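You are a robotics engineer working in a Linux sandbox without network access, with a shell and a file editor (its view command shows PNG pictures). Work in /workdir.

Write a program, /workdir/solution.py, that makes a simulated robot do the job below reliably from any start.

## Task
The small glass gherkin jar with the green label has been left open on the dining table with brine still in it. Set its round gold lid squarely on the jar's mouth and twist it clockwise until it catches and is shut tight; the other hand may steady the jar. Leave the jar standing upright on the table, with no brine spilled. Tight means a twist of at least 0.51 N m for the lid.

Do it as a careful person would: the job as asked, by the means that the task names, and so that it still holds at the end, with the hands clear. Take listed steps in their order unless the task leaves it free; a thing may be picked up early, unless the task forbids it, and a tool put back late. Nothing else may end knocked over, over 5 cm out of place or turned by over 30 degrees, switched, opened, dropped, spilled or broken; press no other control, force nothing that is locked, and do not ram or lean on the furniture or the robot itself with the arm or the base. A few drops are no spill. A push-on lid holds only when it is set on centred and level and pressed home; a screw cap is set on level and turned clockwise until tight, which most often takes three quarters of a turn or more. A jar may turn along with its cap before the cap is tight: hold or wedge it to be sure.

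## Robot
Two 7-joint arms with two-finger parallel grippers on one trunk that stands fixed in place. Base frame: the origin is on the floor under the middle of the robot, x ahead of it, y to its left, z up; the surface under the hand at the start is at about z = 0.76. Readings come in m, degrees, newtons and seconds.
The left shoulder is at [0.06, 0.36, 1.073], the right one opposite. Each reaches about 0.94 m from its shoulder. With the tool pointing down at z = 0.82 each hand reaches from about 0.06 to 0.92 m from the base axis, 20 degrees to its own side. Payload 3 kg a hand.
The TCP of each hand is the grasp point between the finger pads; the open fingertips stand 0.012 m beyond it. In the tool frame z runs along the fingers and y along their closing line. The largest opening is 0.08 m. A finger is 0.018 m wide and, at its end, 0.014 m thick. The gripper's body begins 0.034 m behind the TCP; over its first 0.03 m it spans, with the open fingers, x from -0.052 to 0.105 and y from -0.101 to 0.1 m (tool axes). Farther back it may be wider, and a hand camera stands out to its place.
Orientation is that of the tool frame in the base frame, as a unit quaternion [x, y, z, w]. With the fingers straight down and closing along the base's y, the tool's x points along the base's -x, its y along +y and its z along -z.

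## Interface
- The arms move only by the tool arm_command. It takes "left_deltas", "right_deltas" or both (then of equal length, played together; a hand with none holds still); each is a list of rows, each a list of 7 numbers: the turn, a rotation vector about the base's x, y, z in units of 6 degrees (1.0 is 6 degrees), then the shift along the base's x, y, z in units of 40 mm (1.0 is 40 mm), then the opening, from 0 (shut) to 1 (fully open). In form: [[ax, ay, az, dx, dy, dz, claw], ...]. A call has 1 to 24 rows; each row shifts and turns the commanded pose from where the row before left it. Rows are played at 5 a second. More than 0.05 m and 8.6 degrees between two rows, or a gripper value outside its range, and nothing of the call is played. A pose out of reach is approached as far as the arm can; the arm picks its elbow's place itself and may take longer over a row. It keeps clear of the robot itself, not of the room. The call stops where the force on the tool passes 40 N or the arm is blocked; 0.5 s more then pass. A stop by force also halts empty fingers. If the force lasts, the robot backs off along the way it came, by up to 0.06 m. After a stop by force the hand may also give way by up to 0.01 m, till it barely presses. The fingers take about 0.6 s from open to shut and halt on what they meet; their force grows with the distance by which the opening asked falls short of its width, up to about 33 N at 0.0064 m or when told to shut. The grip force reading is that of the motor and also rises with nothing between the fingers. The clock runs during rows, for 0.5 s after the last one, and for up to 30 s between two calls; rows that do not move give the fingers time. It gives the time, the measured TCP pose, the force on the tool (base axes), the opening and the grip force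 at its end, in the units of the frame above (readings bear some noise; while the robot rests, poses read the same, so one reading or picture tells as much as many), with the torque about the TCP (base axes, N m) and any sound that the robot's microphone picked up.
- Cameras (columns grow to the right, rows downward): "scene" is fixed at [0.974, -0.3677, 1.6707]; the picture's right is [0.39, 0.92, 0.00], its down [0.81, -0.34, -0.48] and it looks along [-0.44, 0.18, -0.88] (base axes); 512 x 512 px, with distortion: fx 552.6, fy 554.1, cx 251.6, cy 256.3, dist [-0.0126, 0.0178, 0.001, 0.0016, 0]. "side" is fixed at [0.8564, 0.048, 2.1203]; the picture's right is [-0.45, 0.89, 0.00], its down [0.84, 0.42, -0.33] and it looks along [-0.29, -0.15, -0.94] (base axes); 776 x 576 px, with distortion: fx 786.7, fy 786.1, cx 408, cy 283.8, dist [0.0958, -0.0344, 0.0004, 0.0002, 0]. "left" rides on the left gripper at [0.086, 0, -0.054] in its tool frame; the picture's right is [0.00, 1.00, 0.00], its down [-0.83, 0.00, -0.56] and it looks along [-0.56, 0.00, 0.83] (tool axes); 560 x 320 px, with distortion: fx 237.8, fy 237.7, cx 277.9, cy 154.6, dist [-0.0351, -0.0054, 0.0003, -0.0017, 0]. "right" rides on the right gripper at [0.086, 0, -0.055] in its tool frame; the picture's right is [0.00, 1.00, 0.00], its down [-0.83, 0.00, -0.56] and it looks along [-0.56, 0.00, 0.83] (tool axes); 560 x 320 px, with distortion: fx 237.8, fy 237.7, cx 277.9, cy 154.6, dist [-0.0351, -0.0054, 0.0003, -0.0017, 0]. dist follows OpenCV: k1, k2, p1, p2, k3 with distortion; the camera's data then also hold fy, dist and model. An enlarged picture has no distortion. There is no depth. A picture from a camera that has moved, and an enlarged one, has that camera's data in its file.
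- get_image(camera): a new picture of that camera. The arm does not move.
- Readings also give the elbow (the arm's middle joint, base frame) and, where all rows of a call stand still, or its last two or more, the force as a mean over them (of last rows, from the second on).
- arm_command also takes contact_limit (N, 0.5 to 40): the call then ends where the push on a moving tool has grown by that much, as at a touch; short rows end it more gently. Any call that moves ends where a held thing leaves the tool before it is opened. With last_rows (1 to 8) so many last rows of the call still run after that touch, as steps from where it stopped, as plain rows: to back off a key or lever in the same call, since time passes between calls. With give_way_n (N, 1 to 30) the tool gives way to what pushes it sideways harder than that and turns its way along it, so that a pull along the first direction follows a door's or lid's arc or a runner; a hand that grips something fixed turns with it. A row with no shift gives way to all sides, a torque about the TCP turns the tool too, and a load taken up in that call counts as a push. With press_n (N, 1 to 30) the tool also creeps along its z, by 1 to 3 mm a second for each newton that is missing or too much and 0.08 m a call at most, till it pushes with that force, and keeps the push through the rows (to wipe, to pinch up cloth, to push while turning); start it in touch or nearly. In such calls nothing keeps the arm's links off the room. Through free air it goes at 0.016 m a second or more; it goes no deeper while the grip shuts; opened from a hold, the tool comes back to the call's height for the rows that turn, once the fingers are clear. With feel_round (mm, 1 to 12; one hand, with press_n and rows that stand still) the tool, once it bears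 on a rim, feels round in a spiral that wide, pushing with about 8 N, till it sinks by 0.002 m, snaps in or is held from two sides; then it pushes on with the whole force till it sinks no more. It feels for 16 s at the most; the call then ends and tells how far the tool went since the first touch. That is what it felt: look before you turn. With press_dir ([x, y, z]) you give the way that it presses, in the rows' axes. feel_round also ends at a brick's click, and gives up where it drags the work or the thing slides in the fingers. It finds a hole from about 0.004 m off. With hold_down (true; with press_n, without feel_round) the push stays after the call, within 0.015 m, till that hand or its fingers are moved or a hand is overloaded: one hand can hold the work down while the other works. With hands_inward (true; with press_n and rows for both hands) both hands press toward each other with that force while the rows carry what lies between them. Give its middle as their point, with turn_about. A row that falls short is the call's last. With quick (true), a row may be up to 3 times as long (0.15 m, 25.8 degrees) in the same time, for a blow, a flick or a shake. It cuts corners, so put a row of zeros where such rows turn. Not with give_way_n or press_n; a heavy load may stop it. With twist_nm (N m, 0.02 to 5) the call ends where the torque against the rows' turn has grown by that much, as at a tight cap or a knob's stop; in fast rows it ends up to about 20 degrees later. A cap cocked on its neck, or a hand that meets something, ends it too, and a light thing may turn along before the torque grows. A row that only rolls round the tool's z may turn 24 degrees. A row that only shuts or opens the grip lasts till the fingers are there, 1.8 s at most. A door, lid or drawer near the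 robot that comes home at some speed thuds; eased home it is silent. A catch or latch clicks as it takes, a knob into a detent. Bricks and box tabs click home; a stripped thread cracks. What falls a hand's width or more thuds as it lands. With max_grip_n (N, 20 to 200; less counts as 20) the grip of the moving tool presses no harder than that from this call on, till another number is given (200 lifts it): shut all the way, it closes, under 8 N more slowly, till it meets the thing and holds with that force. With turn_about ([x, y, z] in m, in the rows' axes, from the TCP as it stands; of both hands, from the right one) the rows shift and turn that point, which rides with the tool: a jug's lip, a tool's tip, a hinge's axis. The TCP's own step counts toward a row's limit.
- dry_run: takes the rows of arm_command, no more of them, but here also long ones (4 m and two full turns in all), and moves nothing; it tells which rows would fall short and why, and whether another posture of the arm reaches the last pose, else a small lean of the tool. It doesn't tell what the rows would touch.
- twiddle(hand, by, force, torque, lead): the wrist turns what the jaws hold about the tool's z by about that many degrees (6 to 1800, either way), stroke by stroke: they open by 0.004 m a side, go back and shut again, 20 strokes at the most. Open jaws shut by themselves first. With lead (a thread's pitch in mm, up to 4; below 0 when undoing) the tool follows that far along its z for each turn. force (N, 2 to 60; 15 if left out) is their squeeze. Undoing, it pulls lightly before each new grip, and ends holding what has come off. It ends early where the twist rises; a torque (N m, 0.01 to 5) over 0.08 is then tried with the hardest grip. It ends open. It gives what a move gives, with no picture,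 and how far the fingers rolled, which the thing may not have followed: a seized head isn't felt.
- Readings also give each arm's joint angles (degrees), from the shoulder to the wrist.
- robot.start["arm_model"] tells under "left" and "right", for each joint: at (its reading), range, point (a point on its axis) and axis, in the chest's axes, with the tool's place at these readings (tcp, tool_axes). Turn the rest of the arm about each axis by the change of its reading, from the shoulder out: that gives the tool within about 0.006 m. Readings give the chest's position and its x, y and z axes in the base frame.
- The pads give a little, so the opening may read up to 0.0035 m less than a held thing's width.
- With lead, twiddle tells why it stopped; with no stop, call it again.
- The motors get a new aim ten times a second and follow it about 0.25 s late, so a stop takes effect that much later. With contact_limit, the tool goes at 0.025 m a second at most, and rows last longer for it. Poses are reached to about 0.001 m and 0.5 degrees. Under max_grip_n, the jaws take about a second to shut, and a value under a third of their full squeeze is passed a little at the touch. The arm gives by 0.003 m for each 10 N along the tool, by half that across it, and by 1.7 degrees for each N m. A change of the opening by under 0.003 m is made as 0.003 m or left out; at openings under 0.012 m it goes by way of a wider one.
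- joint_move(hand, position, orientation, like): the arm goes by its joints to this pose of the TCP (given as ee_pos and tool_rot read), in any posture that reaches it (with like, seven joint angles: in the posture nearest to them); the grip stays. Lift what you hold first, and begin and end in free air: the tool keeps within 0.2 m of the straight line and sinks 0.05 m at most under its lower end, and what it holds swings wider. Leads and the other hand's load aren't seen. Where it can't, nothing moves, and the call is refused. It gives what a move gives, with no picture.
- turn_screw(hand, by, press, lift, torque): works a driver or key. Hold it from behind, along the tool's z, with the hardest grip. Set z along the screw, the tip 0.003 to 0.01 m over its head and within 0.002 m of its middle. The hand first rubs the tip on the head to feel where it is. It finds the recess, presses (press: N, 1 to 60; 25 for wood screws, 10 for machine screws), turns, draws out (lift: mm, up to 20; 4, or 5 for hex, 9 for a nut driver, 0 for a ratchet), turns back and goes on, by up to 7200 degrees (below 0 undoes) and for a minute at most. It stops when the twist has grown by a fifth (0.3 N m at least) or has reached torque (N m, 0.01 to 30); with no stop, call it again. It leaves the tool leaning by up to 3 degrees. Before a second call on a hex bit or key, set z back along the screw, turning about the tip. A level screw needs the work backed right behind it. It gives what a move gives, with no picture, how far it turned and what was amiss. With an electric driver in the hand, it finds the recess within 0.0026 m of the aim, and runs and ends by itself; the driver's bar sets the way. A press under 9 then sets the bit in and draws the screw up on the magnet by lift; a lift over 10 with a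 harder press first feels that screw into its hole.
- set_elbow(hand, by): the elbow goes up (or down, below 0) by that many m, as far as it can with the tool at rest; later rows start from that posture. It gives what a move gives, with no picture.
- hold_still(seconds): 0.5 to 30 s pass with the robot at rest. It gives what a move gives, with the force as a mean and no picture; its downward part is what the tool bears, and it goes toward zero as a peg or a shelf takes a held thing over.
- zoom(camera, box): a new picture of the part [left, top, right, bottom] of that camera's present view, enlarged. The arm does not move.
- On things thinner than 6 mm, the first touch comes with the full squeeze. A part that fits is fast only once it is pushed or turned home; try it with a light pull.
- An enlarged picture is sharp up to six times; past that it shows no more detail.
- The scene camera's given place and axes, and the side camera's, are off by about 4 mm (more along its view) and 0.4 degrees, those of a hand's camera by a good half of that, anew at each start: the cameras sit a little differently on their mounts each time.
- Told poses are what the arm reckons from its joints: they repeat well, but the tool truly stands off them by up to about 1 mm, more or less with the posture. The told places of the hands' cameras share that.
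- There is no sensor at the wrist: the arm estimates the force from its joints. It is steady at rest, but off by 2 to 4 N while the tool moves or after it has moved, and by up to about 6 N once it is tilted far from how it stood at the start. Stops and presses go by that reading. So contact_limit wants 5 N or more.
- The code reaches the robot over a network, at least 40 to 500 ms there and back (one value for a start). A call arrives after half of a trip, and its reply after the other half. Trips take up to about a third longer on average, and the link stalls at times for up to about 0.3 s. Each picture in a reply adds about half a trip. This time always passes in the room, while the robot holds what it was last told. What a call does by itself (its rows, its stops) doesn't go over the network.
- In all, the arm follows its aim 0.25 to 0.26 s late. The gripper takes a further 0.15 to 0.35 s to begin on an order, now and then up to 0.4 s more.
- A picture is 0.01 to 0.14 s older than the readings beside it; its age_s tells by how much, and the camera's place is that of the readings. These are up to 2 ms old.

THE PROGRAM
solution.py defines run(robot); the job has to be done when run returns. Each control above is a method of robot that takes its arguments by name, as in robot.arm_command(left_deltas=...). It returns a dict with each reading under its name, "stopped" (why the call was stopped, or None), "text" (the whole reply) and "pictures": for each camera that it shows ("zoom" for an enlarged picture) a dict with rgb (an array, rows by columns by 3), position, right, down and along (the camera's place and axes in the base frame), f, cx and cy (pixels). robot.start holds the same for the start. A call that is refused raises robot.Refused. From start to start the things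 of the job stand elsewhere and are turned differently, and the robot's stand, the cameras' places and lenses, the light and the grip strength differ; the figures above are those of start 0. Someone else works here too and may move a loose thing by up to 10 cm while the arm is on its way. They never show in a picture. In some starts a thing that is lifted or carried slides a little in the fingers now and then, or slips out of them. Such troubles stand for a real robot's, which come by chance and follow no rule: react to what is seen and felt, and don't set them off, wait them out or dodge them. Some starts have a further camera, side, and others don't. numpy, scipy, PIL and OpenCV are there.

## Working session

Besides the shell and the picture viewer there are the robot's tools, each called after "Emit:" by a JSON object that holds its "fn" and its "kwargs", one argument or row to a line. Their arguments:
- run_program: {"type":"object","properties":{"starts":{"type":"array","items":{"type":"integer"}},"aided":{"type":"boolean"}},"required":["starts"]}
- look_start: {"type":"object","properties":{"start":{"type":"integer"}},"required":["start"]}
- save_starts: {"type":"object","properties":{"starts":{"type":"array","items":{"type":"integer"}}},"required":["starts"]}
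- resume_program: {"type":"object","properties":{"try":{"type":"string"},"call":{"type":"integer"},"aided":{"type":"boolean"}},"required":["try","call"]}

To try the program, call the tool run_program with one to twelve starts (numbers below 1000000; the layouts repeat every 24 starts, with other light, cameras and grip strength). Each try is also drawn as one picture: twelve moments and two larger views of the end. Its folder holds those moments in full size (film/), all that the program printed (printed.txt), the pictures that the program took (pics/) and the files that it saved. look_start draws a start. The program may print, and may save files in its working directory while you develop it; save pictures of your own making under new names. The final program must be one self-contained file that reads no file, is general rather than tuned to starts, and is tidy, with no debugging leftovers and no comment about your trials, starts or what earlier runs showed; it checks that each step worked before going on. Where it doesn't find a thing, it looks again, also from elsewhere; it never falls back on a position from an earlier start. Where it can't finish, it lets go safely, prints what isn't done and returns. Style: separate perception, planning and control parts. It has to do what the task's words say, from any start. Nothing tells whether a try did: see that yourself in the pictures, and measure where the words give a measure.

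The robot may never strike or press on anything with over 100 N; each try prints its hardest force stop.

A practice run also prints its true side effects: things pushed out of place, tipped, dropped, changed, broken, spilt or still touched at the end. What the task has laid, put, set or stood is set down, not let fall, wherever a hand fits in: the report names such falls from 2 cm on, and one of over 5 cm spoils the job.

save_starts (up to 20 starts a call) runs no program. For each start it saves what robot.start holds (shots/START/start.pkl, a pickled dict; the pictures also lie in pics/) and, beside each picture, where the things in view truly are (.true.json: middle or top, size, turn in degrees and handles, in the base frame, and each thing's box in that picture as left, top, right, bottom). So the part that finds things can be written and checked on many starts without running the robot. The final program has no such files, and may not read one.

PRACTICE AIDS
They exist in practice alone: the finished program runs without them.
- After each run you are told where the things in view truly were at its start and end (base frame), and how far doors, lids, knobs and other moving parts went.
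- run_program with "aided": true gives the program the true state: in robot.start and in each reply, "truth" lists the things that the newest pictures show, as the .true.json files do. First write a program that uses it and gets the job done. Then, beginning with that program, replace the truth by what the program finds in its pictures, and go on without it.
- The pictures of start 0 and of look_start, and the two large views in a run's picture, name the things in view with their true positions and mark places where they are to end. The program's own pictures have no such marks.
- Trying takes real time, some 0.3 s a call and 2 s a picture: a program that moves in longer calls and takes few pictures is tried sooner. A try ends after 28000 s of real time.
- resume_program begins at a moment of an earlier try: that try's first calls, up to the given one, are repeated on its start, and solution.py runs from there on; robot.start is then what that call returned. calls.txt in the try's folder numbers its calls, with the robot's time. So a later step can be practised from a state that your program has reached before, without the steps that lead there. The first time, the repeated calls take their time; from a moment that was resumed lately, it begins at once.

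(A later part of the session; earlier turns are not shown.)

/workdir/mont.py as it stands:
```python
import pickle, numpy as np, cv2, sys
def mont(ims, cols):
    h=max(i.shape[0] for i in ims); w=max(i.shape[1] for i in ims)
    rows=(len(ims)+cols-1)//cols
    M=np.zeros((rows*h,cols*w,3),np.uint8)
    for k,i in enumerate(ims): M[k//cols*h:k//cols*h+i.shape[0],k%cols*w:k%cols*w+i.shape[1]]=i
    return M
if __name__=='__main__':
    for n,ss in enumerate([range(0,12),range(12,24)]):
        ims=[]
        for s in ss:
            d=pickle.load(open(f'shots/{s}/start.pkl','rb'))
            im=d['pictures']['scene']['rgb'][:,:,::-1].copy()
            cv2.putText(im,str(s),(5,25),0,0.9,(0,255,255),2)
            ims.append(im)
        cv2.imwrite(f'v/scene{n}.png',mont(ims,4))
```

View /workdir/v/scene0.png

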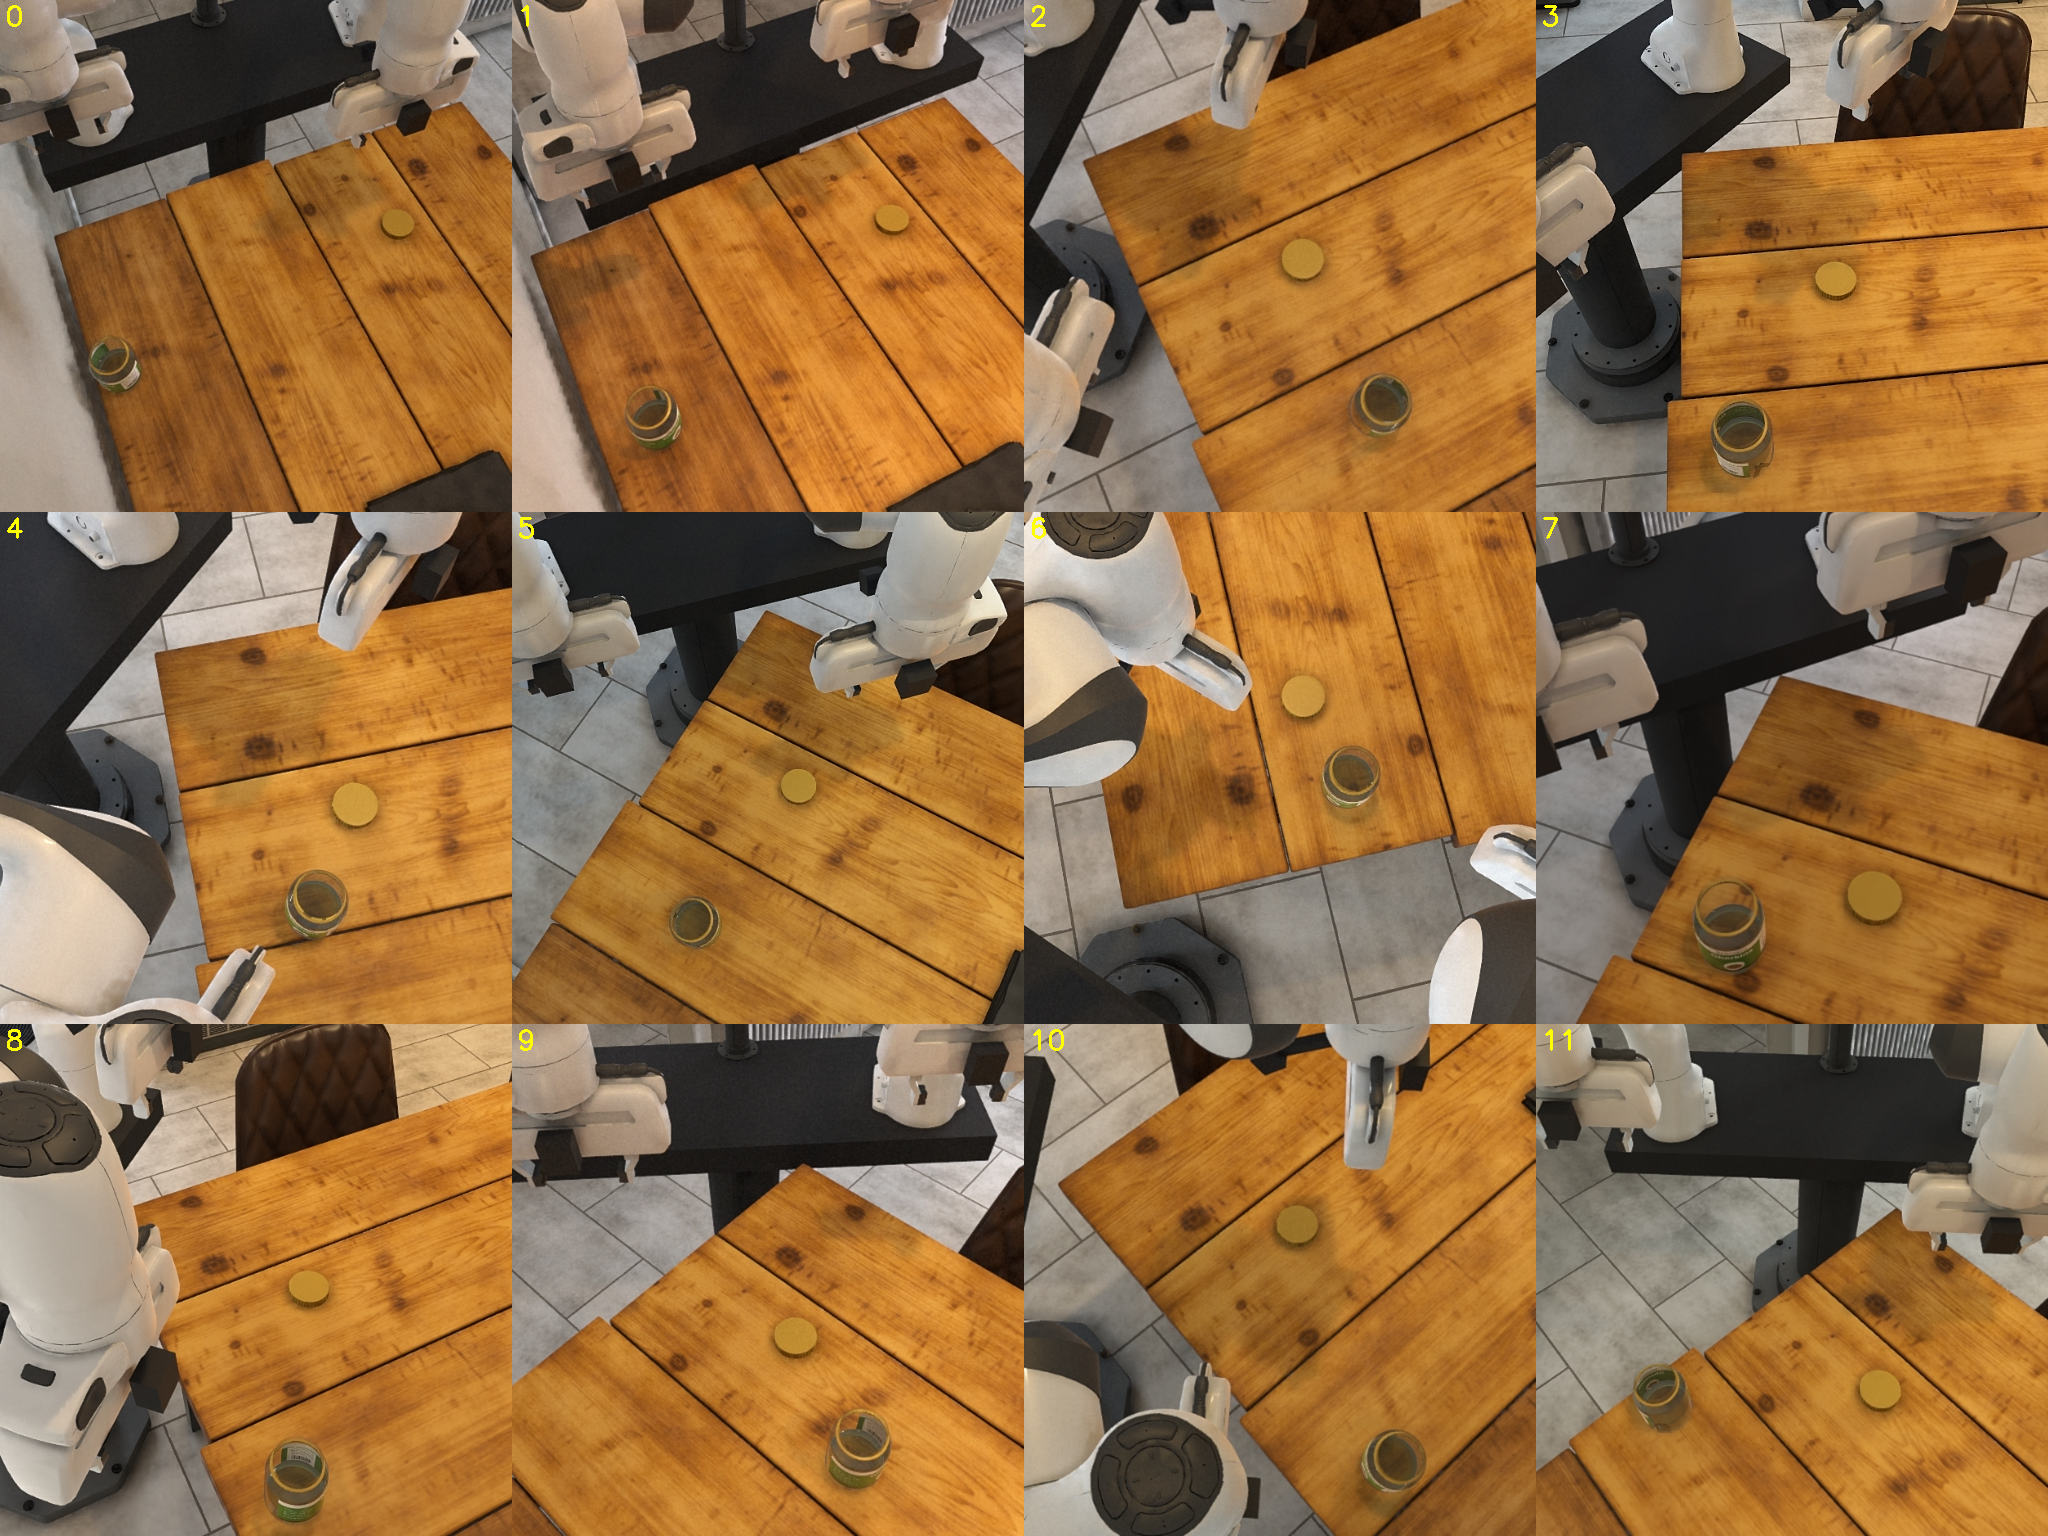

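View /workdir/v/scene1.png

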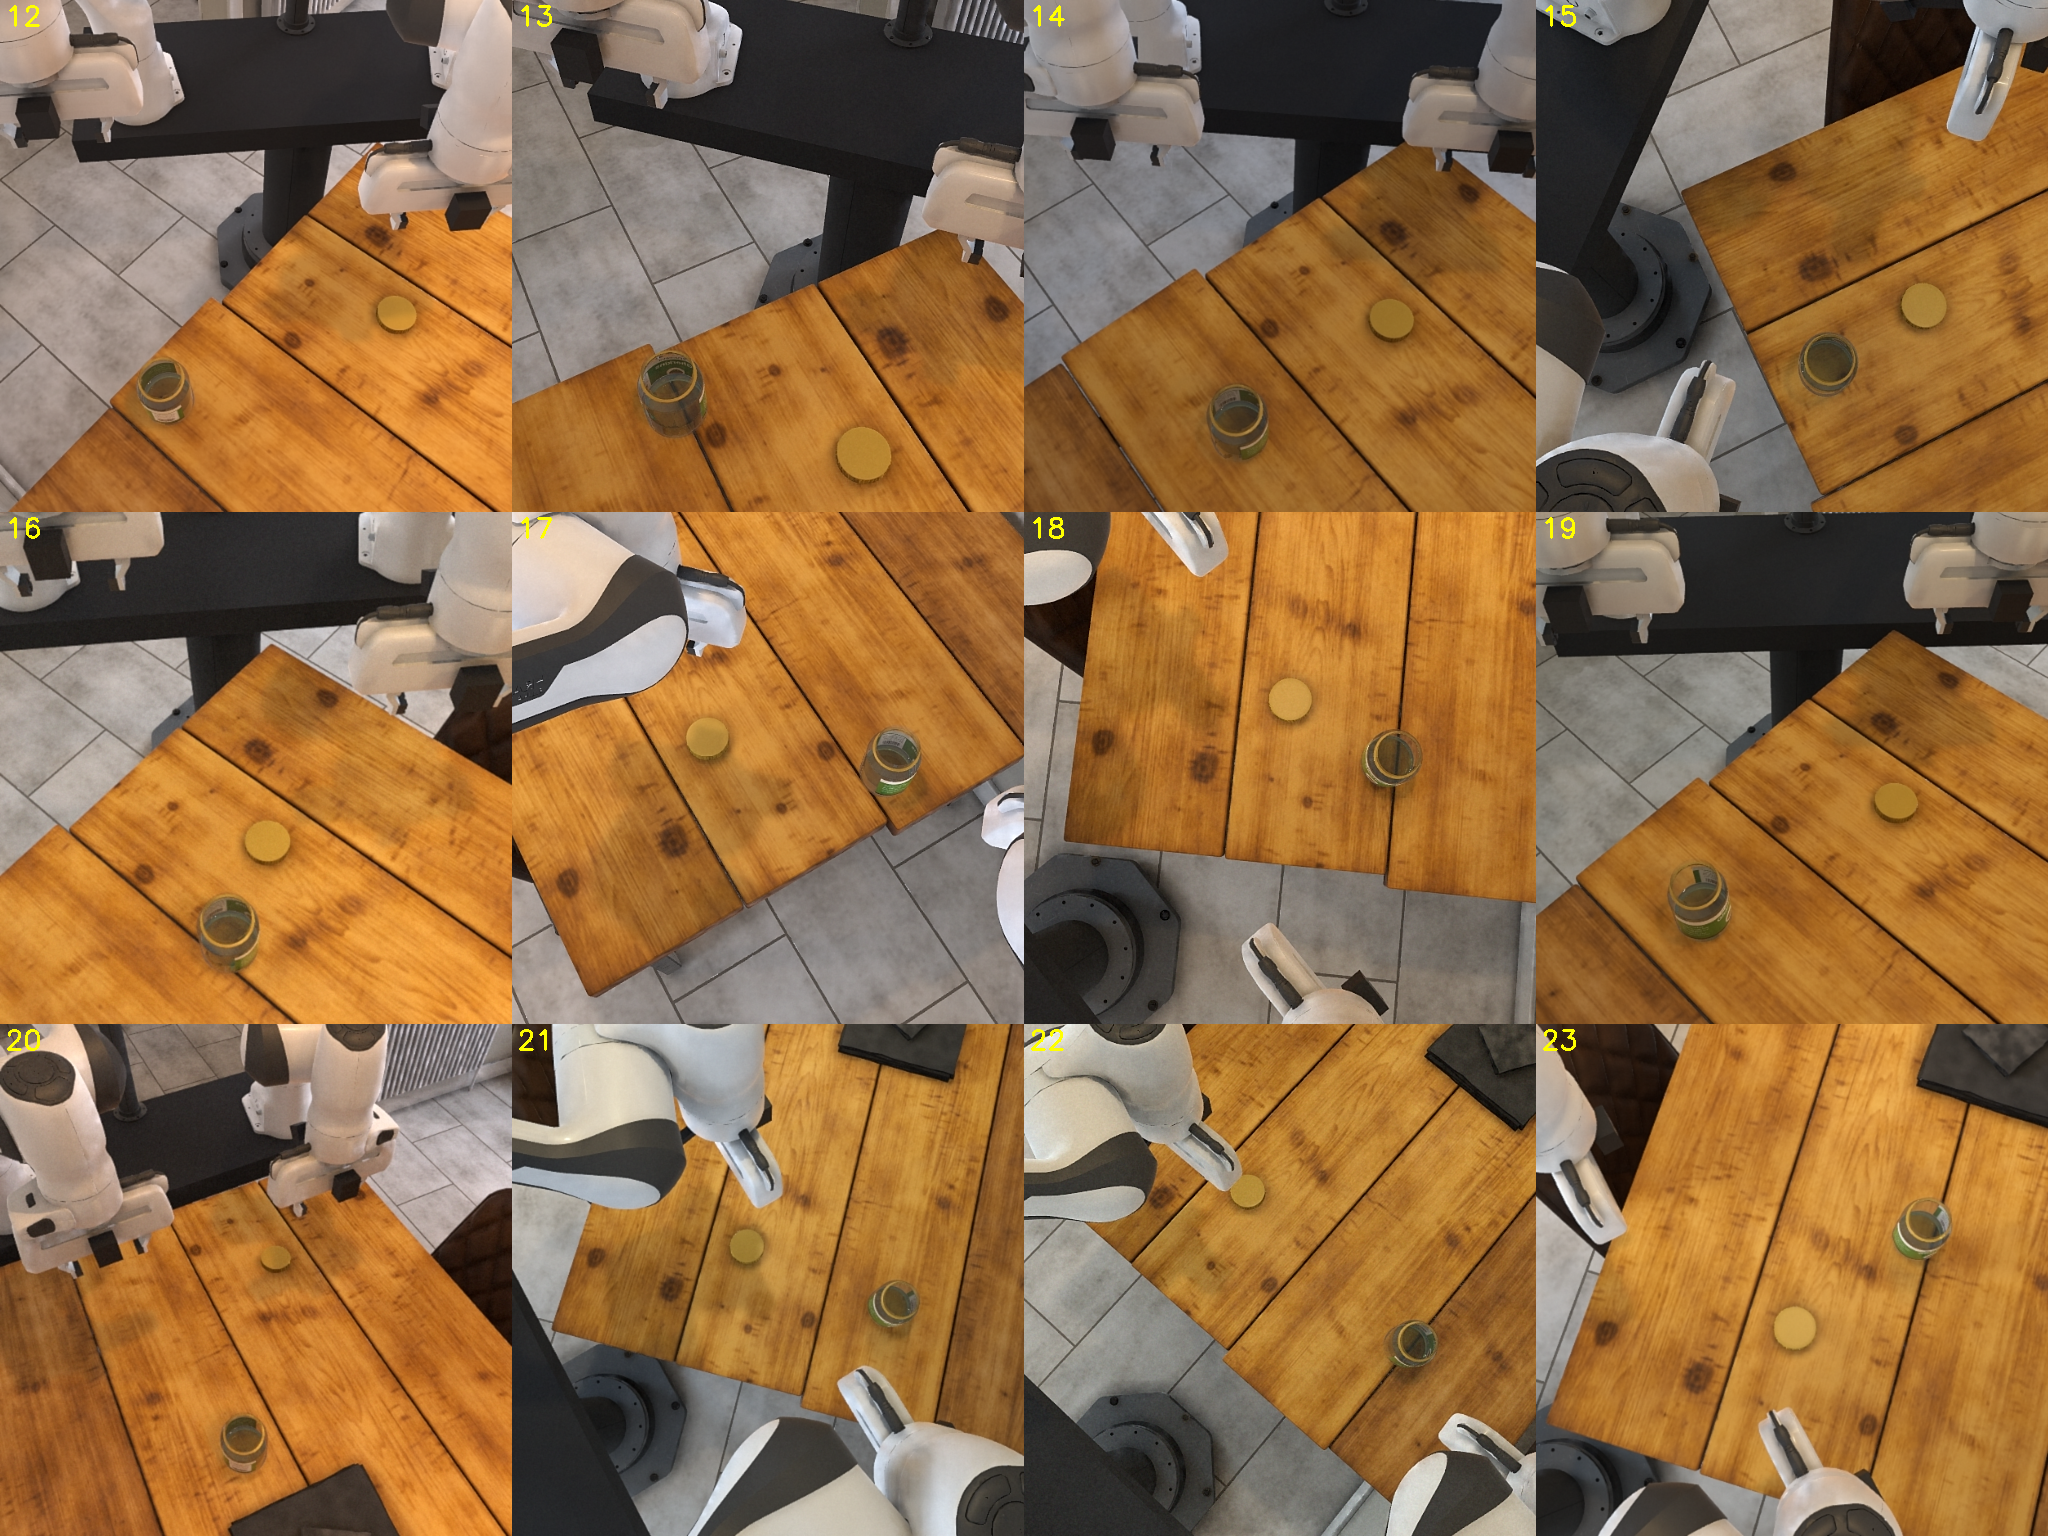

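```bash
cd /workdir; cat > crop.py <<'E'
import pickle, numpy as np, cv2, json
from mont import mont
ims=[]
for s,c in [(7,'scene'),(13,'scene'),(8,'scene'),(9,'scene'),(4,'right'),(6,'right'),(7,'right'),(15,'right'),(3,'right'),(7,'side'),(13,'side'),(20,'right')]:
    d=pickle.load(open(f'shots/{s}/start.pkl','rb'))
    im=d['pictures'][c]['rgb'][:,:,::-1]
    for t in json.load(open(f'shots/{s}/pics/000_{c}.true.json'))['things']:
        if 'jar' not in t['name']: continue
        l,tp,r,b=t['box']; cx,cy=(l+r)/2,(tp+b)/2; h=max(r-l,b-tp)*0.65
        cr=cv2.getRectSubPix(np.ascontiguousarray(im),(int(2*h),int(2*h)),(cx,cy))
        ims.append(cv2.resize(cr,(400,400),interpolation=cv2.INTER_CUBIC))
cv2.imwrite('v/crop.png',mont(ims,4))
E
python3 crop.py
```

```text
(no output)
```

View /workdir/v/crop.png

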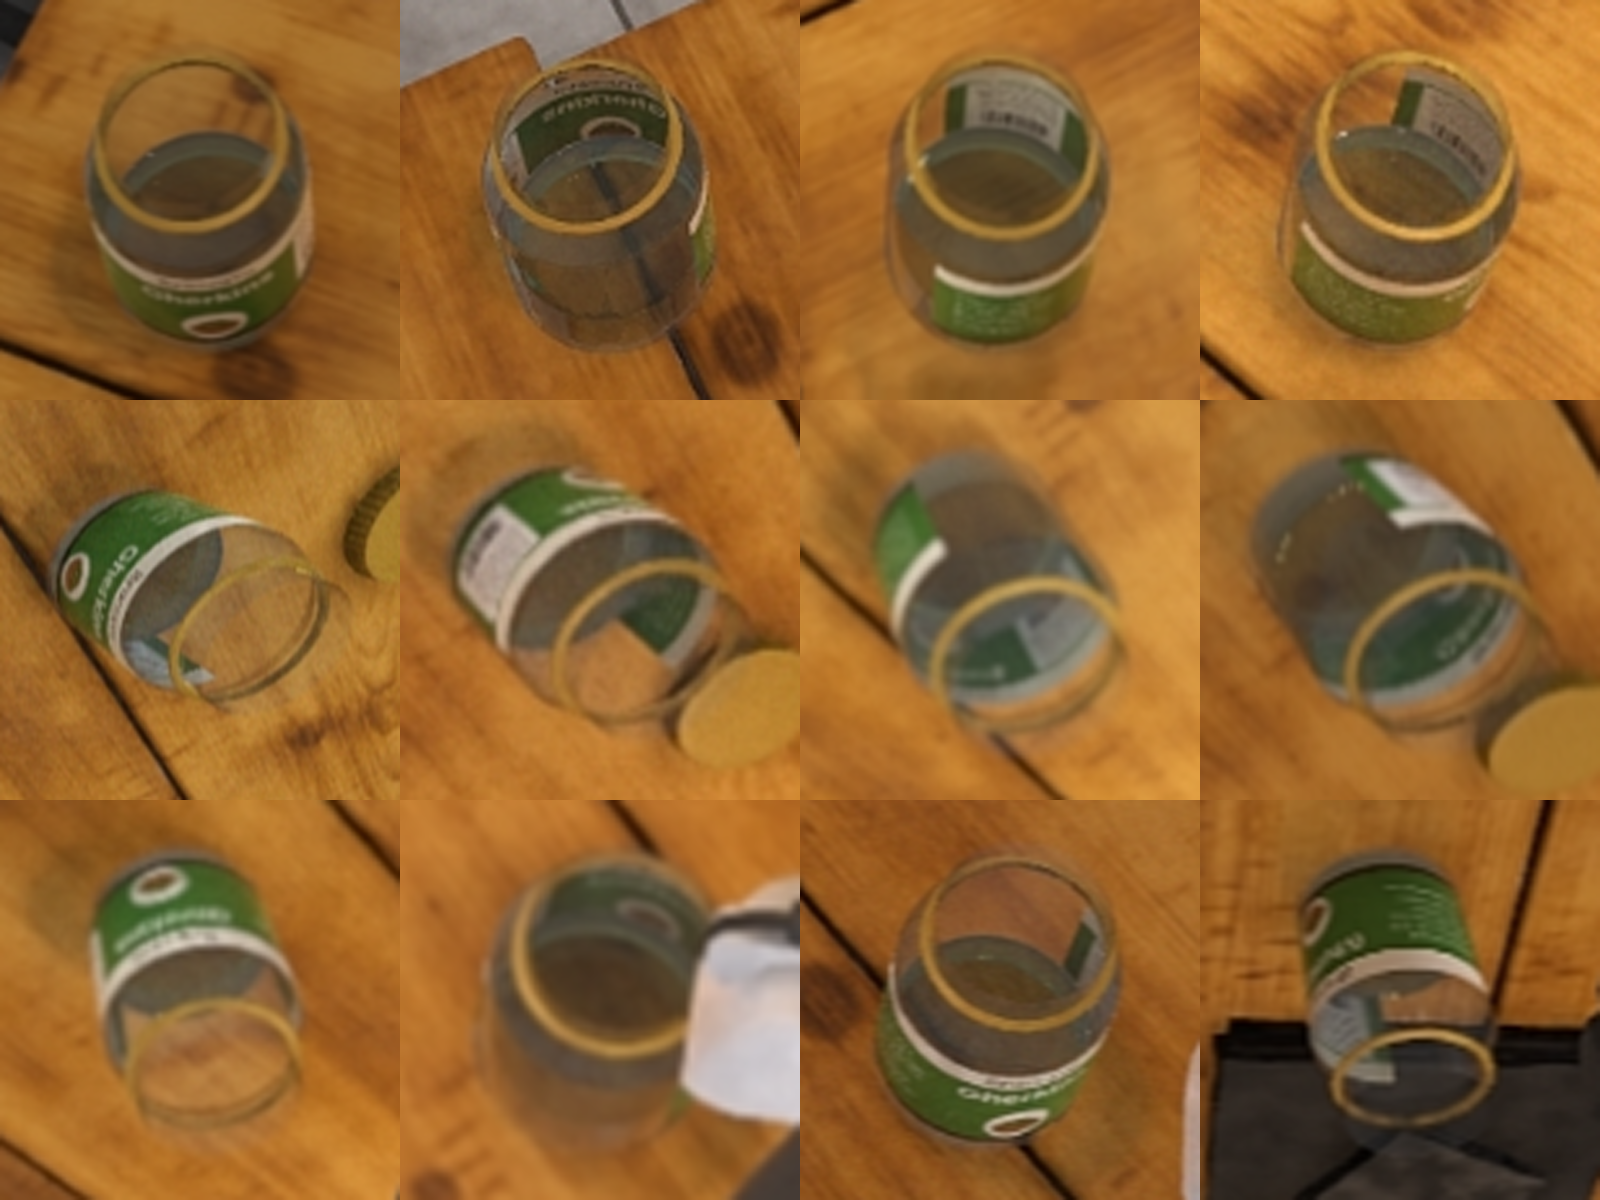

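```bash
cd /workdir; mkdir -p dev; cat > dev/base.py <<'E'
import numpy as np, cv2, pickle
from scipy.spatial.transform import Rotation as Rot
np.set_printoptions(precision=4, suppress=True, linewidth=200)
Z=np.array([0,0,1.])
def down(yaw_deg=0.):
    return Rot.from_euler('z',yaw_deg,degrees=True)*Rot.from_quat([0,1,0,0])
def side(head_deg,pitch_deg=0.,cam_up=True):
    h,p=np.radians(head_deg),np.radians(pitch_deg)
    z=np.array([np.cos(h)*np.cos(p),np.sin(h)*np.cos(p),-np.sin(p)])
    x=np.array([np.cos(h)*np.sin(p),np.sin(h)*np.sin(p),np.cos(p)])*(1 if cam_up else -1)
    return Rot.from_matrix(np.c_[x,np.cross(z,x),z])
class Bot:
    def __init__(s,robot):
        s.r=robot; s.last=dict(robot.start); s.claw={'left':1.,'right':1.}; s.truth={}; s.note(robot.start)
    def note(s,rep):
        s.last.update(rep)
        for t in rep.get('truth') or []: s.truth['jar' if 'jar' in t['name'] else t['name']]=t
        return rep
    def pos(s,h): return np.array(s.last[h+'_ee_pos'])
    def rot(s,h): return Rot.from_quat(s.last[h+'_tool_rot'])
    def show(s,h,tag=''):
        L=s.last
        print(tag,h,'t',L['clock'],'p',L[h+'_ee_pos'],'eul',(s.rot(h)*down().inv()).as_euler('xyz',degrees=True).round(1),'F',L[h+'_contact_force'],'T',L[h+'_ft_torque'],'w',L[h+'_grip_width'],'gf',L[h+'_grip_force'],'q',L[h+'_joint angles'],'stop',L['stopped'])
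    def extra(s):
        return [l for l in s.last['text'].split('\n') if not l.startswith(('left_','right_','chest','clock'))]
    def rows(s,h,rows,**kw):
        return s.note(s.r.arm_command(**{h+'_deltas':[[float(v) for v in r] for r in rows]},**kw))
    def move(s,h,p=None,R=None,step=0.04,astep=7.,**kw):
        dp=np.zeros(3) if p is None else np.asarray(p)-s.pos(h)
        rv=np.zeros(3) if R is None else np.degrees((R*s.rot(h).inv()).as_rotvec())
        n=int(max(1,np.ceil(np.linalg.norm(dp)/step),np.ceil(np.linalg.norm(rv)/astep)))
        row=list(rv/n/6)+list(dp/n/0.04)+[s.claw[h]]
        while n>0:
            k=min(n,24); rep=s.rows(h,[row]*k,**kw); n-=k
            if rep['stopped']: break
        return rep
    def grip(s,h,c,n=2,**kw):
        s.claw[h]=c
        return s.rows(h,[[0]*6+[c]]*n,**kw)
    def jm(s,h,p,R,like=None):
        kw={} if like is None else {'like':[float(v) for v in like]}
        return s.note(s.r.joint_move(hand=h,position=[float(v) for v in p],orientation=[float(v) for v in R.as_quat()],**kw))
    def pic(s,cam,name=None,box=None):
        rep=s.note(s.r.get_image(camera=cam) if box is None else s.r.zoom(camera=cam,box=[int(b) for b in box]))
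        p=rep['pictures'][cam if box is None else 'zoom']
        if name: pickle.dump({'pic':p,'read':{k:v for k,v in s.last.items() if k not in('pictures','arm_model')}},open(name+'.pkl','wb'))
        return p
E
cat > dev/e1.py <<'E'
def run(robot):
    b=Bot(robot)
    print(robot.start['truth'])
    jar=np.array(b.truth['jar']['centre']); lid=np.array(b.truth['lid']['centre'])
    b.move('right',[0.4,-0.4,1.1]); print(b.last.keys(), b.last['pictures'].keys()); print(b.last['text'])
    h='left'
    b.move(h,[lid[0],lid[1],0.87],down(0)); b.show(h)
    b.pic(h,'lid_above')
    b.move(h,[lid[0],lid[1],0.775],down(0),step=0.02); b.show(h)
    b.grip(h,0); b.show(h,'grip')
    b.pic(h,'lid_held')
    b.move(h,[lid[0],lid[1],0.95]); b.show(h,'lift')
    b.move(h,[jar[0],jar[1],0.95],down(60)); b.show(h,'over')
    b.pic(h,'jar_above')
    b.move(h,[jar[0],jar[1],0.89]); b.show(h,'over')
    b.move(h,[jar[0],jar[1],0.86],step=0.002,contact_limit=6); b.show(h,'touch'); print(b.extra())
    b.pic('scene'); print(b.last['truth'])
    for i in range(7):
        b.rows(h,[[0,0,-1,0,0,0,0]]*5,press_n=8,twist_nm=0.7); b.show(h,'turn'); print(b.extra())
        b.pic('scene'); print([(t['centre'],t['yaw'],t['tilt']) for t in b.last['truth']])
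    b.grip(h,1); b.move(h,b.pos(h)+0.1*Z)
E
cat dev/base.py dev/e1.py > solution.py
```

```text
(no output)
```

Emit:
{"fn": "run_program", "kwargs": {
  "starts": [7],
  "aided": true
}}

```text
start 7: the program ran to its end; ended at 31 s after 28 calls; force stops 0; side effects: none; picture: runs/003_start7/film.png
truly, at the start (base frame, m): finished gherkins jar middle [0.59, -0.109, 0.814], turned 73.0 degrees; lid middle [0.608, 0.057, 0.767], turned -45.0 degrees
truly, at the end (base frame, m): finished gherkins jar middle [0.59, -0.11, 0.814], turned 29.0 degrees; lid middle [0.59, -0.11, 0.866], turned 163.0 degrees
jar', 'centre': [0.59, -0.109, 0.814], 'size': [0.072, 0.072, 0.108], 'yaw': 73.0, 'tilt': 0, 'foot_top_z': [0.76, 0.868]}, {'name': 'lid', 'centre': [0.59, -0.11, 0.875], 'size': [0.061, 0.061, 0.014], 'yaw': 13.0, 'tilt': 0, 'foot_top_z': [0.868, 0.882]}]
turn left t 16.9 p [0.5899, -0.1112, 0.8756] eul [-0.1  0.  30. ] F [-1.3, -0.2, 7.2] T [0.04, 0.01, 0.02] w 0.0597 gf 38.2 q [37.6, 41.0, 5.0, 87.8, -4.2, 51.3, 73.9] stop None
["left joints allow a turn about the tool's z of: [310.0, -70.0]"]
[([0.59, -0.111, 0.814], 55.0, 0), ([0.59, -0.111, 0.868], -17.0, 0)]
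turn left t 18.6 p [0.5897, -0.1097, 0.8756] eul [0.  0.  0.2] F [-3.4, 1.7, 5.9] T [0.01, -0.04, 0.14] w 0.0597 gf 38.3 q [33.2, 41.3, 10.3, 87.8, -8.7, 51.7, 46.6] stop None
["left joints allow a turn about the tool's z of: [280.0, -100.0]"]
[([0.59, -0.109, 0.814], 47.0, 0), ([0.59, -0.109, 0.867], -47.0, 0)]
turn left t 20.4 p [0.5894, -0.1106, 0.8751] eul [ -0.1  -0.1 -29.9] F [-0.2, -1.2, 7.9] T [0.19, 0.22, -0.04] w 0.0597 gf 38.0 q [29.0, 41.9, 15.6, 87.9, -13.2, 51.8, 19.0] stop None
["left joints allow a turn about the tool's z of: [250.0, -130.0]"]
[([0.589, -0.11, 0.814], 42.0, 0), ([0.589, -0.11, 0.867], -77.0, 0)]
turn left t 22.2 p [0.5894, -0.111, 0.8749] eul [ -0.   -0.4 -59.8] F [-2.3, -2.3, 5.7] T [0.03, -0.04, 0.01] w 0.0597 gf 38.2 q [24.8, 42.9, 20.9, 87.8, -17.6, 52.2, -8.4] stop None
["left joints allow a turn about the tool's z of: [220.0, -160.0]"]
[([0.59, -0.11, 0.814], 36.0, 0), ([0.59, -0.11, 0.867], -107.0, 0)]
turn left t 23.9 p [0.5896, -0.1114, 0.8748] eul [  0.1  -0.2 -89.9] F [-1.5, -2.9, 7.8] T [0.06, 0.07, -0.04] w 0.0597 gf 38.4 q [21.0, 44.3, 25.9, 87.2, -22.2, 53.4, -36.2] stop None
["left joints allow a turn about the tool's z of: [190.0, -190.0]"]
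[([0.59, -0.11, 0.814], 32.0, 0), ([0.59, -0.11, 0.866], -137.0, 0)]
turn left t 25.7 p [0.5892, -0.1113, 0.8745] eul [   0.1   -0.2 -120.3] F [-2.3, -2.5, 8.1] T [0.17, 0.09, -0.07] w 0.0597 gf 37.5 q [17.2, 45.8, 31.0, 86.9, -26.7, 54.6, -64.1] stop None
["left joints allow a turn about the tool's z of: [160.0, -220.0]"]
[([0.59, -0.11, 0.814], 32.0, 0), ([0.59, -0.11, 0.866], -167.0, 0)]
turn left t 27.5 p [0.5892, -0.1109, 0.8743] eul [   0.1   -0.1 -150.1] F [-3.9, -0.5, 8.5] T [0.25, 0.08, 0.06] w 0.0597 gf 38.4 q [13.7, 47.6, 35.7, 86.6, -31.1, 56.0, -91.8] stop None
["left joints allow a turn about the tool's z of: [130.0, -250.0]"]
[([0.59, -0.11, 0.814], 29.0, 0), ([0.591, -0.11, 0.866], 163.0, 0)]
```

```bash
cd /workdir; ls runs/003_start7 runs/003_start7/pics; head -c 3500 runs/003_start7/printed.txt; head -20 runs/003_start7/calls.txt
```

```text
runs/003_start7:
calls.txt
film
film.png
jar_above.pkl
lid_above.pkl
lid_held.pkl
pics
printed.txt
solution.py

runs/003_start7/pics:
000_left.json
000_left.png
000_right.json
000_right.png
000_scene.json
000_scene.png
000_side.json
000_side.png
003_left.json
003_left.png
007_left.json
007_left.png
011_left.json
011_left.png
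014_scene.json
014_scene.png
016_scene.json
016_scene.png
018_scene.json
018_scene.png
020_scene.json
020_scene.png
022_scene.json
022_scene.png
024_scene.json
024_scene.png
026_scene.json
026_scene.png
028_scene.json
028_scene.png
[{'name': 'finished gherkins jar', 'centre': [0.59, -0.109, 0.814], 'size': [0.072, 0.072, 0.108], 'yaw': 73.0, 'tilt': 0, 'foot_top_z': [0.76, 0.868]}, {'name': 'lid', 'centre': [0.608, 0.057, 0.767], 'size': [0.061, 0.061, 0.014], 'yaw': -45.0, 'tilt': 0, 'foot_top_z': [0.76, 0.774]}]
dict_keys(['stopped', 'text', 'clock', 'left_ee_pos', 'left_tool_rot', 'left_contact_force', 'left_ft_torque', 'left_grip_width', 'left_grip_force', 'left_joint angles', 'left_elbow', 'right_ee_pos', 'right_tool_rot', 'right_contact_force', 'right_ft_torque', 'right_grip_width', 'right_grip_force', 'right_joint angles', 'right_elbow', 'chest position', 'chest axes', 'truth', 'pictures', 'arm_model', "right joints allow a turn about the tool's z of"]) dict_keys([])
clock: 1.8
left_ee_pos: [0.5213, 0.1211, 1.0996]
left_tool_rot: [-0.001, 1.0, 0.0, -0.001]
left_contact_force: [-1.1, 0.5, 0.3]
left_ft_torque: [-0.02, -0.12, -0.03]
left_grip_width: 0.08
left_grip_force: 0.2
left_joint angles: [21.7, -6.0, 5.4, 121.3, 0.7, 64.8, 26.9]
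left_elbow: [0.1019, 0.335, 1.3961]
right_ee_pos: [0.3994, -0.3998, 1.0999]
right_tool_rot: [-0.001, 1.0, 0.002, 0.001]
right_contact_force: [0.8, 0.6, 0.2]
right_ft_torque: [-0.17, 0.03, -0.04]
right_grip_width: 0.08
right_grip_force: 0.2
right_joint angles: [1.2, -39.2, -7.1, 150.4, -4.6, 68.6, -2.7]
right_elbow: [-0.0761, -0.373, 1.37]
right joints allow a turn about the tool's z of: [180.0, -260.0]
chest position: [0.0001, 0.0001, 1.0731]
chest axes: [[1.0, -0.0001, -0.0002], [0.0001, 1.0, -0.0001], [0.0002, 0.0001, 1.0]]
 left t 4.0 p [0.6077, 0.056, 0.87] eul [0.  0.1 0.1] F [-0.4, 0.8, 0.5] T [0.06, 0.01, -0.03] w 0.08 gf 0.0 q [23.7, 28.6, 5.6, 110.2, -3.9, 41.5, 31.6] stop None
 left t 5.7 p [0.6084, 0.0574, 0.7753] eul [-0.2 -0.2 -0.3] F [-2.1, 0.5, -0.2] T [-0.01, -0.35, -0.1] w 0.08 gf 0.1 q [24.4, 39.6, 4.5, 108.6, -5.3, 31.7, 31.9] stop None
grip left t 7.8 p [0.6085, 0.0575, 0.7751] eul [-0.2 -0.3 -0.3] F [-2.1, 0.4, -0.4] T [0.0, -0.32, -0.12] w 0.0599 gf 38.8 q [24.4, 39.6, 4.4, 108.6, -5.4, 31.7, 32.0] stop None
lift left t 9.6 p [0.6081, 0.057, 0.9503] eul [-0.1 -0.2 -0.3] F [-1.4, 1.7, -1.1] T [-0.16, -0.08, -0.07] w 0.0599 gf 39.3 q [23.1, 20.9, 6.3, 109.0, -2.9, 50.1, 30.4] stop None
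over left t 12.0 p [0.5905, -0.1083, 0.9503] eul [ 0.2 -0.1 59.7] F [-0.9, 0.4, 1.2] T [0.01, -0.09, -0.01] w 0.0597 gf 38.3 q [41.7, 35.0, -0.3, 86.0, 0.1, 59.3, 101.1] stop None
over left t 13.2 p [0.5895, -0.1094, 0.8898] eul [ 0.3 -0.  60.2] F [-0.3, 0.6, -0.2] T [-0.01, -0.09, -0.22] w 0.0597 gf 38.3 q [41.8, 39.6, -0.3, 87.7, 0.3, 52.9, 101.5] stop None
touch left t 15.1 p [0.5897, -0.1097, 0.8831] eul [ 0.3 -0.  60.2] F [-1.0, 1.2, -0.3] T [-0.13, -0.15, -0.02] w 0.0597 gf 38.5 q [41.8, 40.2, -0.3, 87.7, 0.3, 52.4, 101.6] stop stopped in row 7 (left hand): the force on the tool changed by as much as was asked; the commanded pose now lies on the row's line, as far along as the tool got
["left joints allow a turn about the tool's z of: [340.0, -40.0]", "stopped in row 7 (left hand): the force on the tool changed by as much as was asked; the commanded pose now lies on the row's line, as far along as the tool got"]
[{'name': 'finished gherkins jar', 'centre': [0.59, -0.109, 0.814], 'size': [0.072, 0.072, 0.108], 'yaw': 73.0, 'tilt': 0, 'foot_top_z': [0.76, 0.868]}, {'name': 'lid', 'centre': [0.59, -0.11, 0.875], 'size': [0.061, 0.061, 0.014], 'yaw': 13.0, 'tilt': 0, 'foot_top_z': [0.868, 0.882]}]
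turn left t 16.9 p [0.5899, -1 1.8 s arm_command
2 4.0 s arm_command
3 4.0 s get_image
4 5.7 s arm_command
5 7.8 s arm_command
6 7.9 s get_image
7 9.6 s arm_command
8 12.0 s arm_command
9 12.1 s get_image
10 13.2 s arm_command
11 15.1 s arm_command
12 15.2 s get_image
13 16.9 s arm_command
14 17.0 s get_image
15 18.6 s arm_command
16 18.8 s get_image
17 20.4 s arm_command
18 20.5 s get_image
19 22.2 s arm_command
20 22.3 s get_image
```

View /workdir/runs/003_start7/film.png

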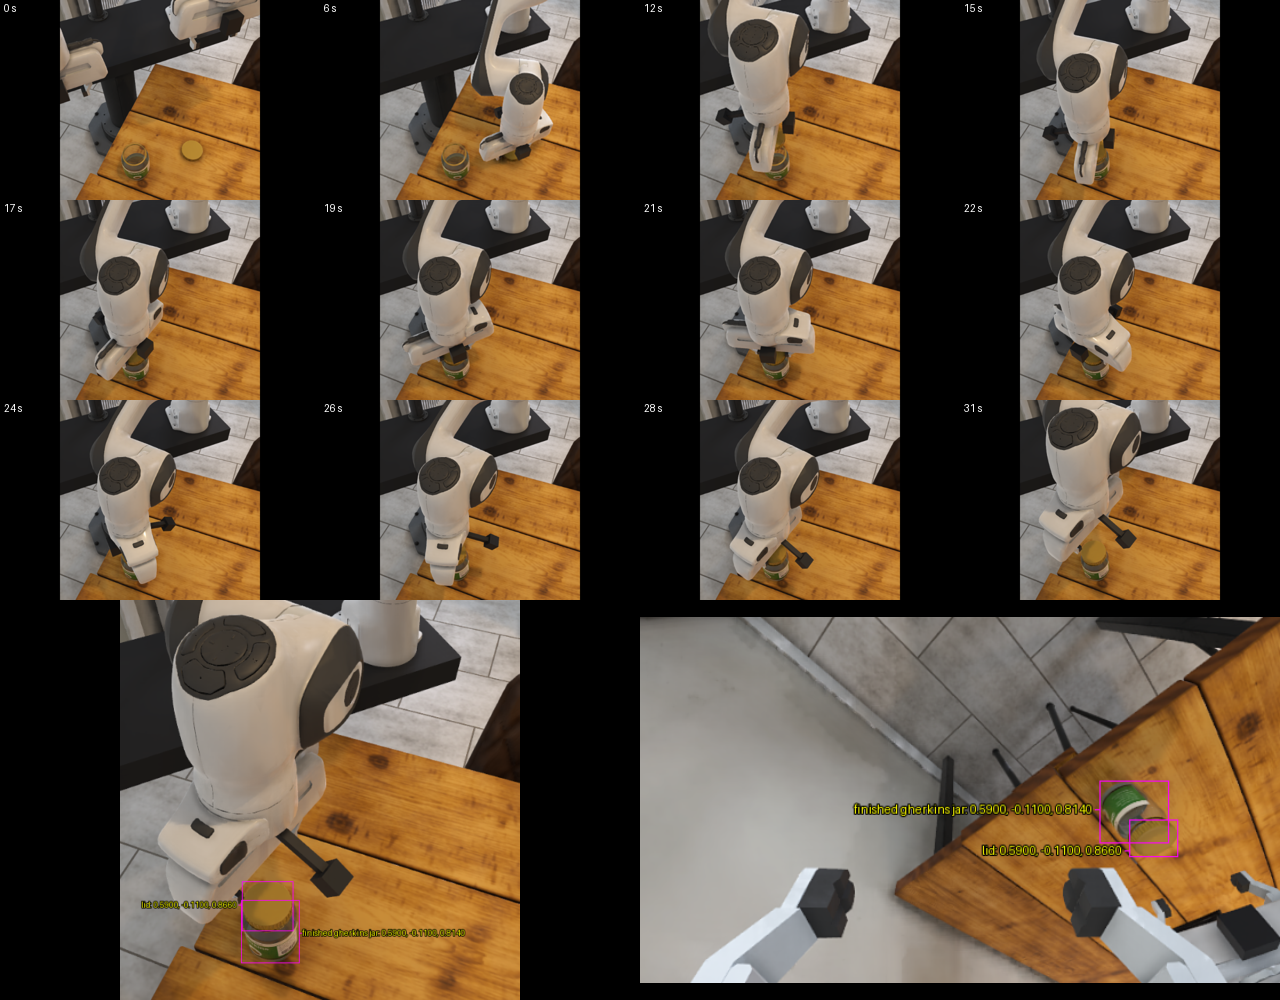

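```bash
cd /workdir; cat > dev/e2.py <<'E'
def run(robot):
    b=Bot(robot); h='left'; b.claw[h]=0
    def tr():
        b.pic('scene'); print('   ',[(t['centre'],t['yaw'],t['tilt']) for t in b.last['truth']], b.extra()[1:])
    def brief(tag):
        L=b.last; print(tag,'z',L[h+'_ee_pos'][2],'yaw',(b.rot(h)*down().inv()).as_euler('xyz',degrees=True).round(1)[2],'F',L[h+'_contact_force'],'T',L[h+'_ft_torque'],L['stopped'],b.extra()[1:])
    b.grip(h,1); brief('open')
    for k in range(3): b.rows(h,[[0,0,70/6/10,0,0,0,1]]*10)
    brief('back')
    b.grip(h,0); brief('shut')
    for i,pn in enumerate([15,15,15,15,25,25,30]):
        b.rows(h,[[0,0,-1,0,0,0,0]]*6,press_n=pn,twist_nm=1.0); brief('turn %d'%pn); tr()
    b.grip(h,1); b.move(h,b.pos(h)+0.1*Z)
E
cat dev/base.py dev/e2.py > solution.py
```

```text
(no output)
```

Emit:
{"fn": "resume_program", "kwargs": {
  "try": "runs/003_start7",
  "call": 26,
  "aided": true
}}

```text
start 7: the program ran to its end; ended at 56 s after 21 calls; force stops 0; side effects: none; picture: runs/004_start7/film.png
truly, at the start (base frame, m): finished gherkins jar middle [0.59, -0.109, 0.814], turned 73.0 degrees; lid middle [0.608, 0.057, 0.767], turned -45.0 degrees
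truly, at the end (base frame, m): finished gherkins jar middle [0.593, -0.112, 0.814], turned -121.0 degrees; lid middle [0.593, -0.112, 0.865], turned -88.0 degrees
open z 0.8742 yaw -150.1 F [-0.4, -0.1, 0.2] T [0.13, -0.05, -0.01] None []
back z 0.8692 yaw 60.1 F [-0.1, 0.4, -0.4] T [0.03, 0.08, -0.07] None []
shut z 0.869 yaw 60.0 F [0.3, 0.3, -0.2] T [0.02, 0.07, -0.08] None []
turn 15 z 0.8685 yaw 24.2 F [-3.2, 2.3, 14.2] T [0.25, 0.29, -0.04] None []
    [([0.59, -0.11, 0.814], 26.0, 0), ([0.59, -0.11, 0.865], 127.0, 0)] []
turn 15 z 0.8681 yaw -11.9 F [-3.6, 1.3, 17.0] T [0.39, 0.1, 0.02] None []
    [([0.59, -0.11, 0.814], 26.0, 0), ([0.59, -0.11, 0.865], 91.0, 0)] []
turn 15 z 0.868 yaw -47.6 F [-2.2, -0.7, 16.7] T [0.25, -0.07, 0.03] None []
    [([0.591, -0.11, 0.814], 14.0, 0), ([0.591, -0.11, 0.865], 55.0, 0)] []
turn 15 z 0.8679 yaw -83.5 F [-2.6, 0.9, 14.7] T [0.13, -0.06, 0.03] None []
    [([0.591, -0.11, 0.814], -22.0, 0), ([0.591, -0.11, 0.865], 19.0, 0)] []
turn 25 z 0.868 yaw -119.5 F [-3.3, -1.8, 24.6] T [0.17, 0.12, 0.13] None []
    [([0.592, -0.113, 0.814], -55.0, 0), ([0.592, -0.113, 0.865], -17.0, 0)] []
turn 25 z 0.8679 yaw -155.3 F [-3.4, 0.9, 27.9] T [-0.07, 0.23, 0.19] None []
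    [([0.592, -0.112, 0.814], -87.0, 0), ([0.592, -0.112, 0.865], -52.0, 0)] []
turn 30 z 0.8676 yaw 168.5 F [-3.5, -1.1, 34.0] T [0.06, -0.14, 0.27] None []
    [([0.593, -0.112, 0.814], -121.0, 0), ([0.593, -0.112, 0.865], -88.0, 0)] []
```

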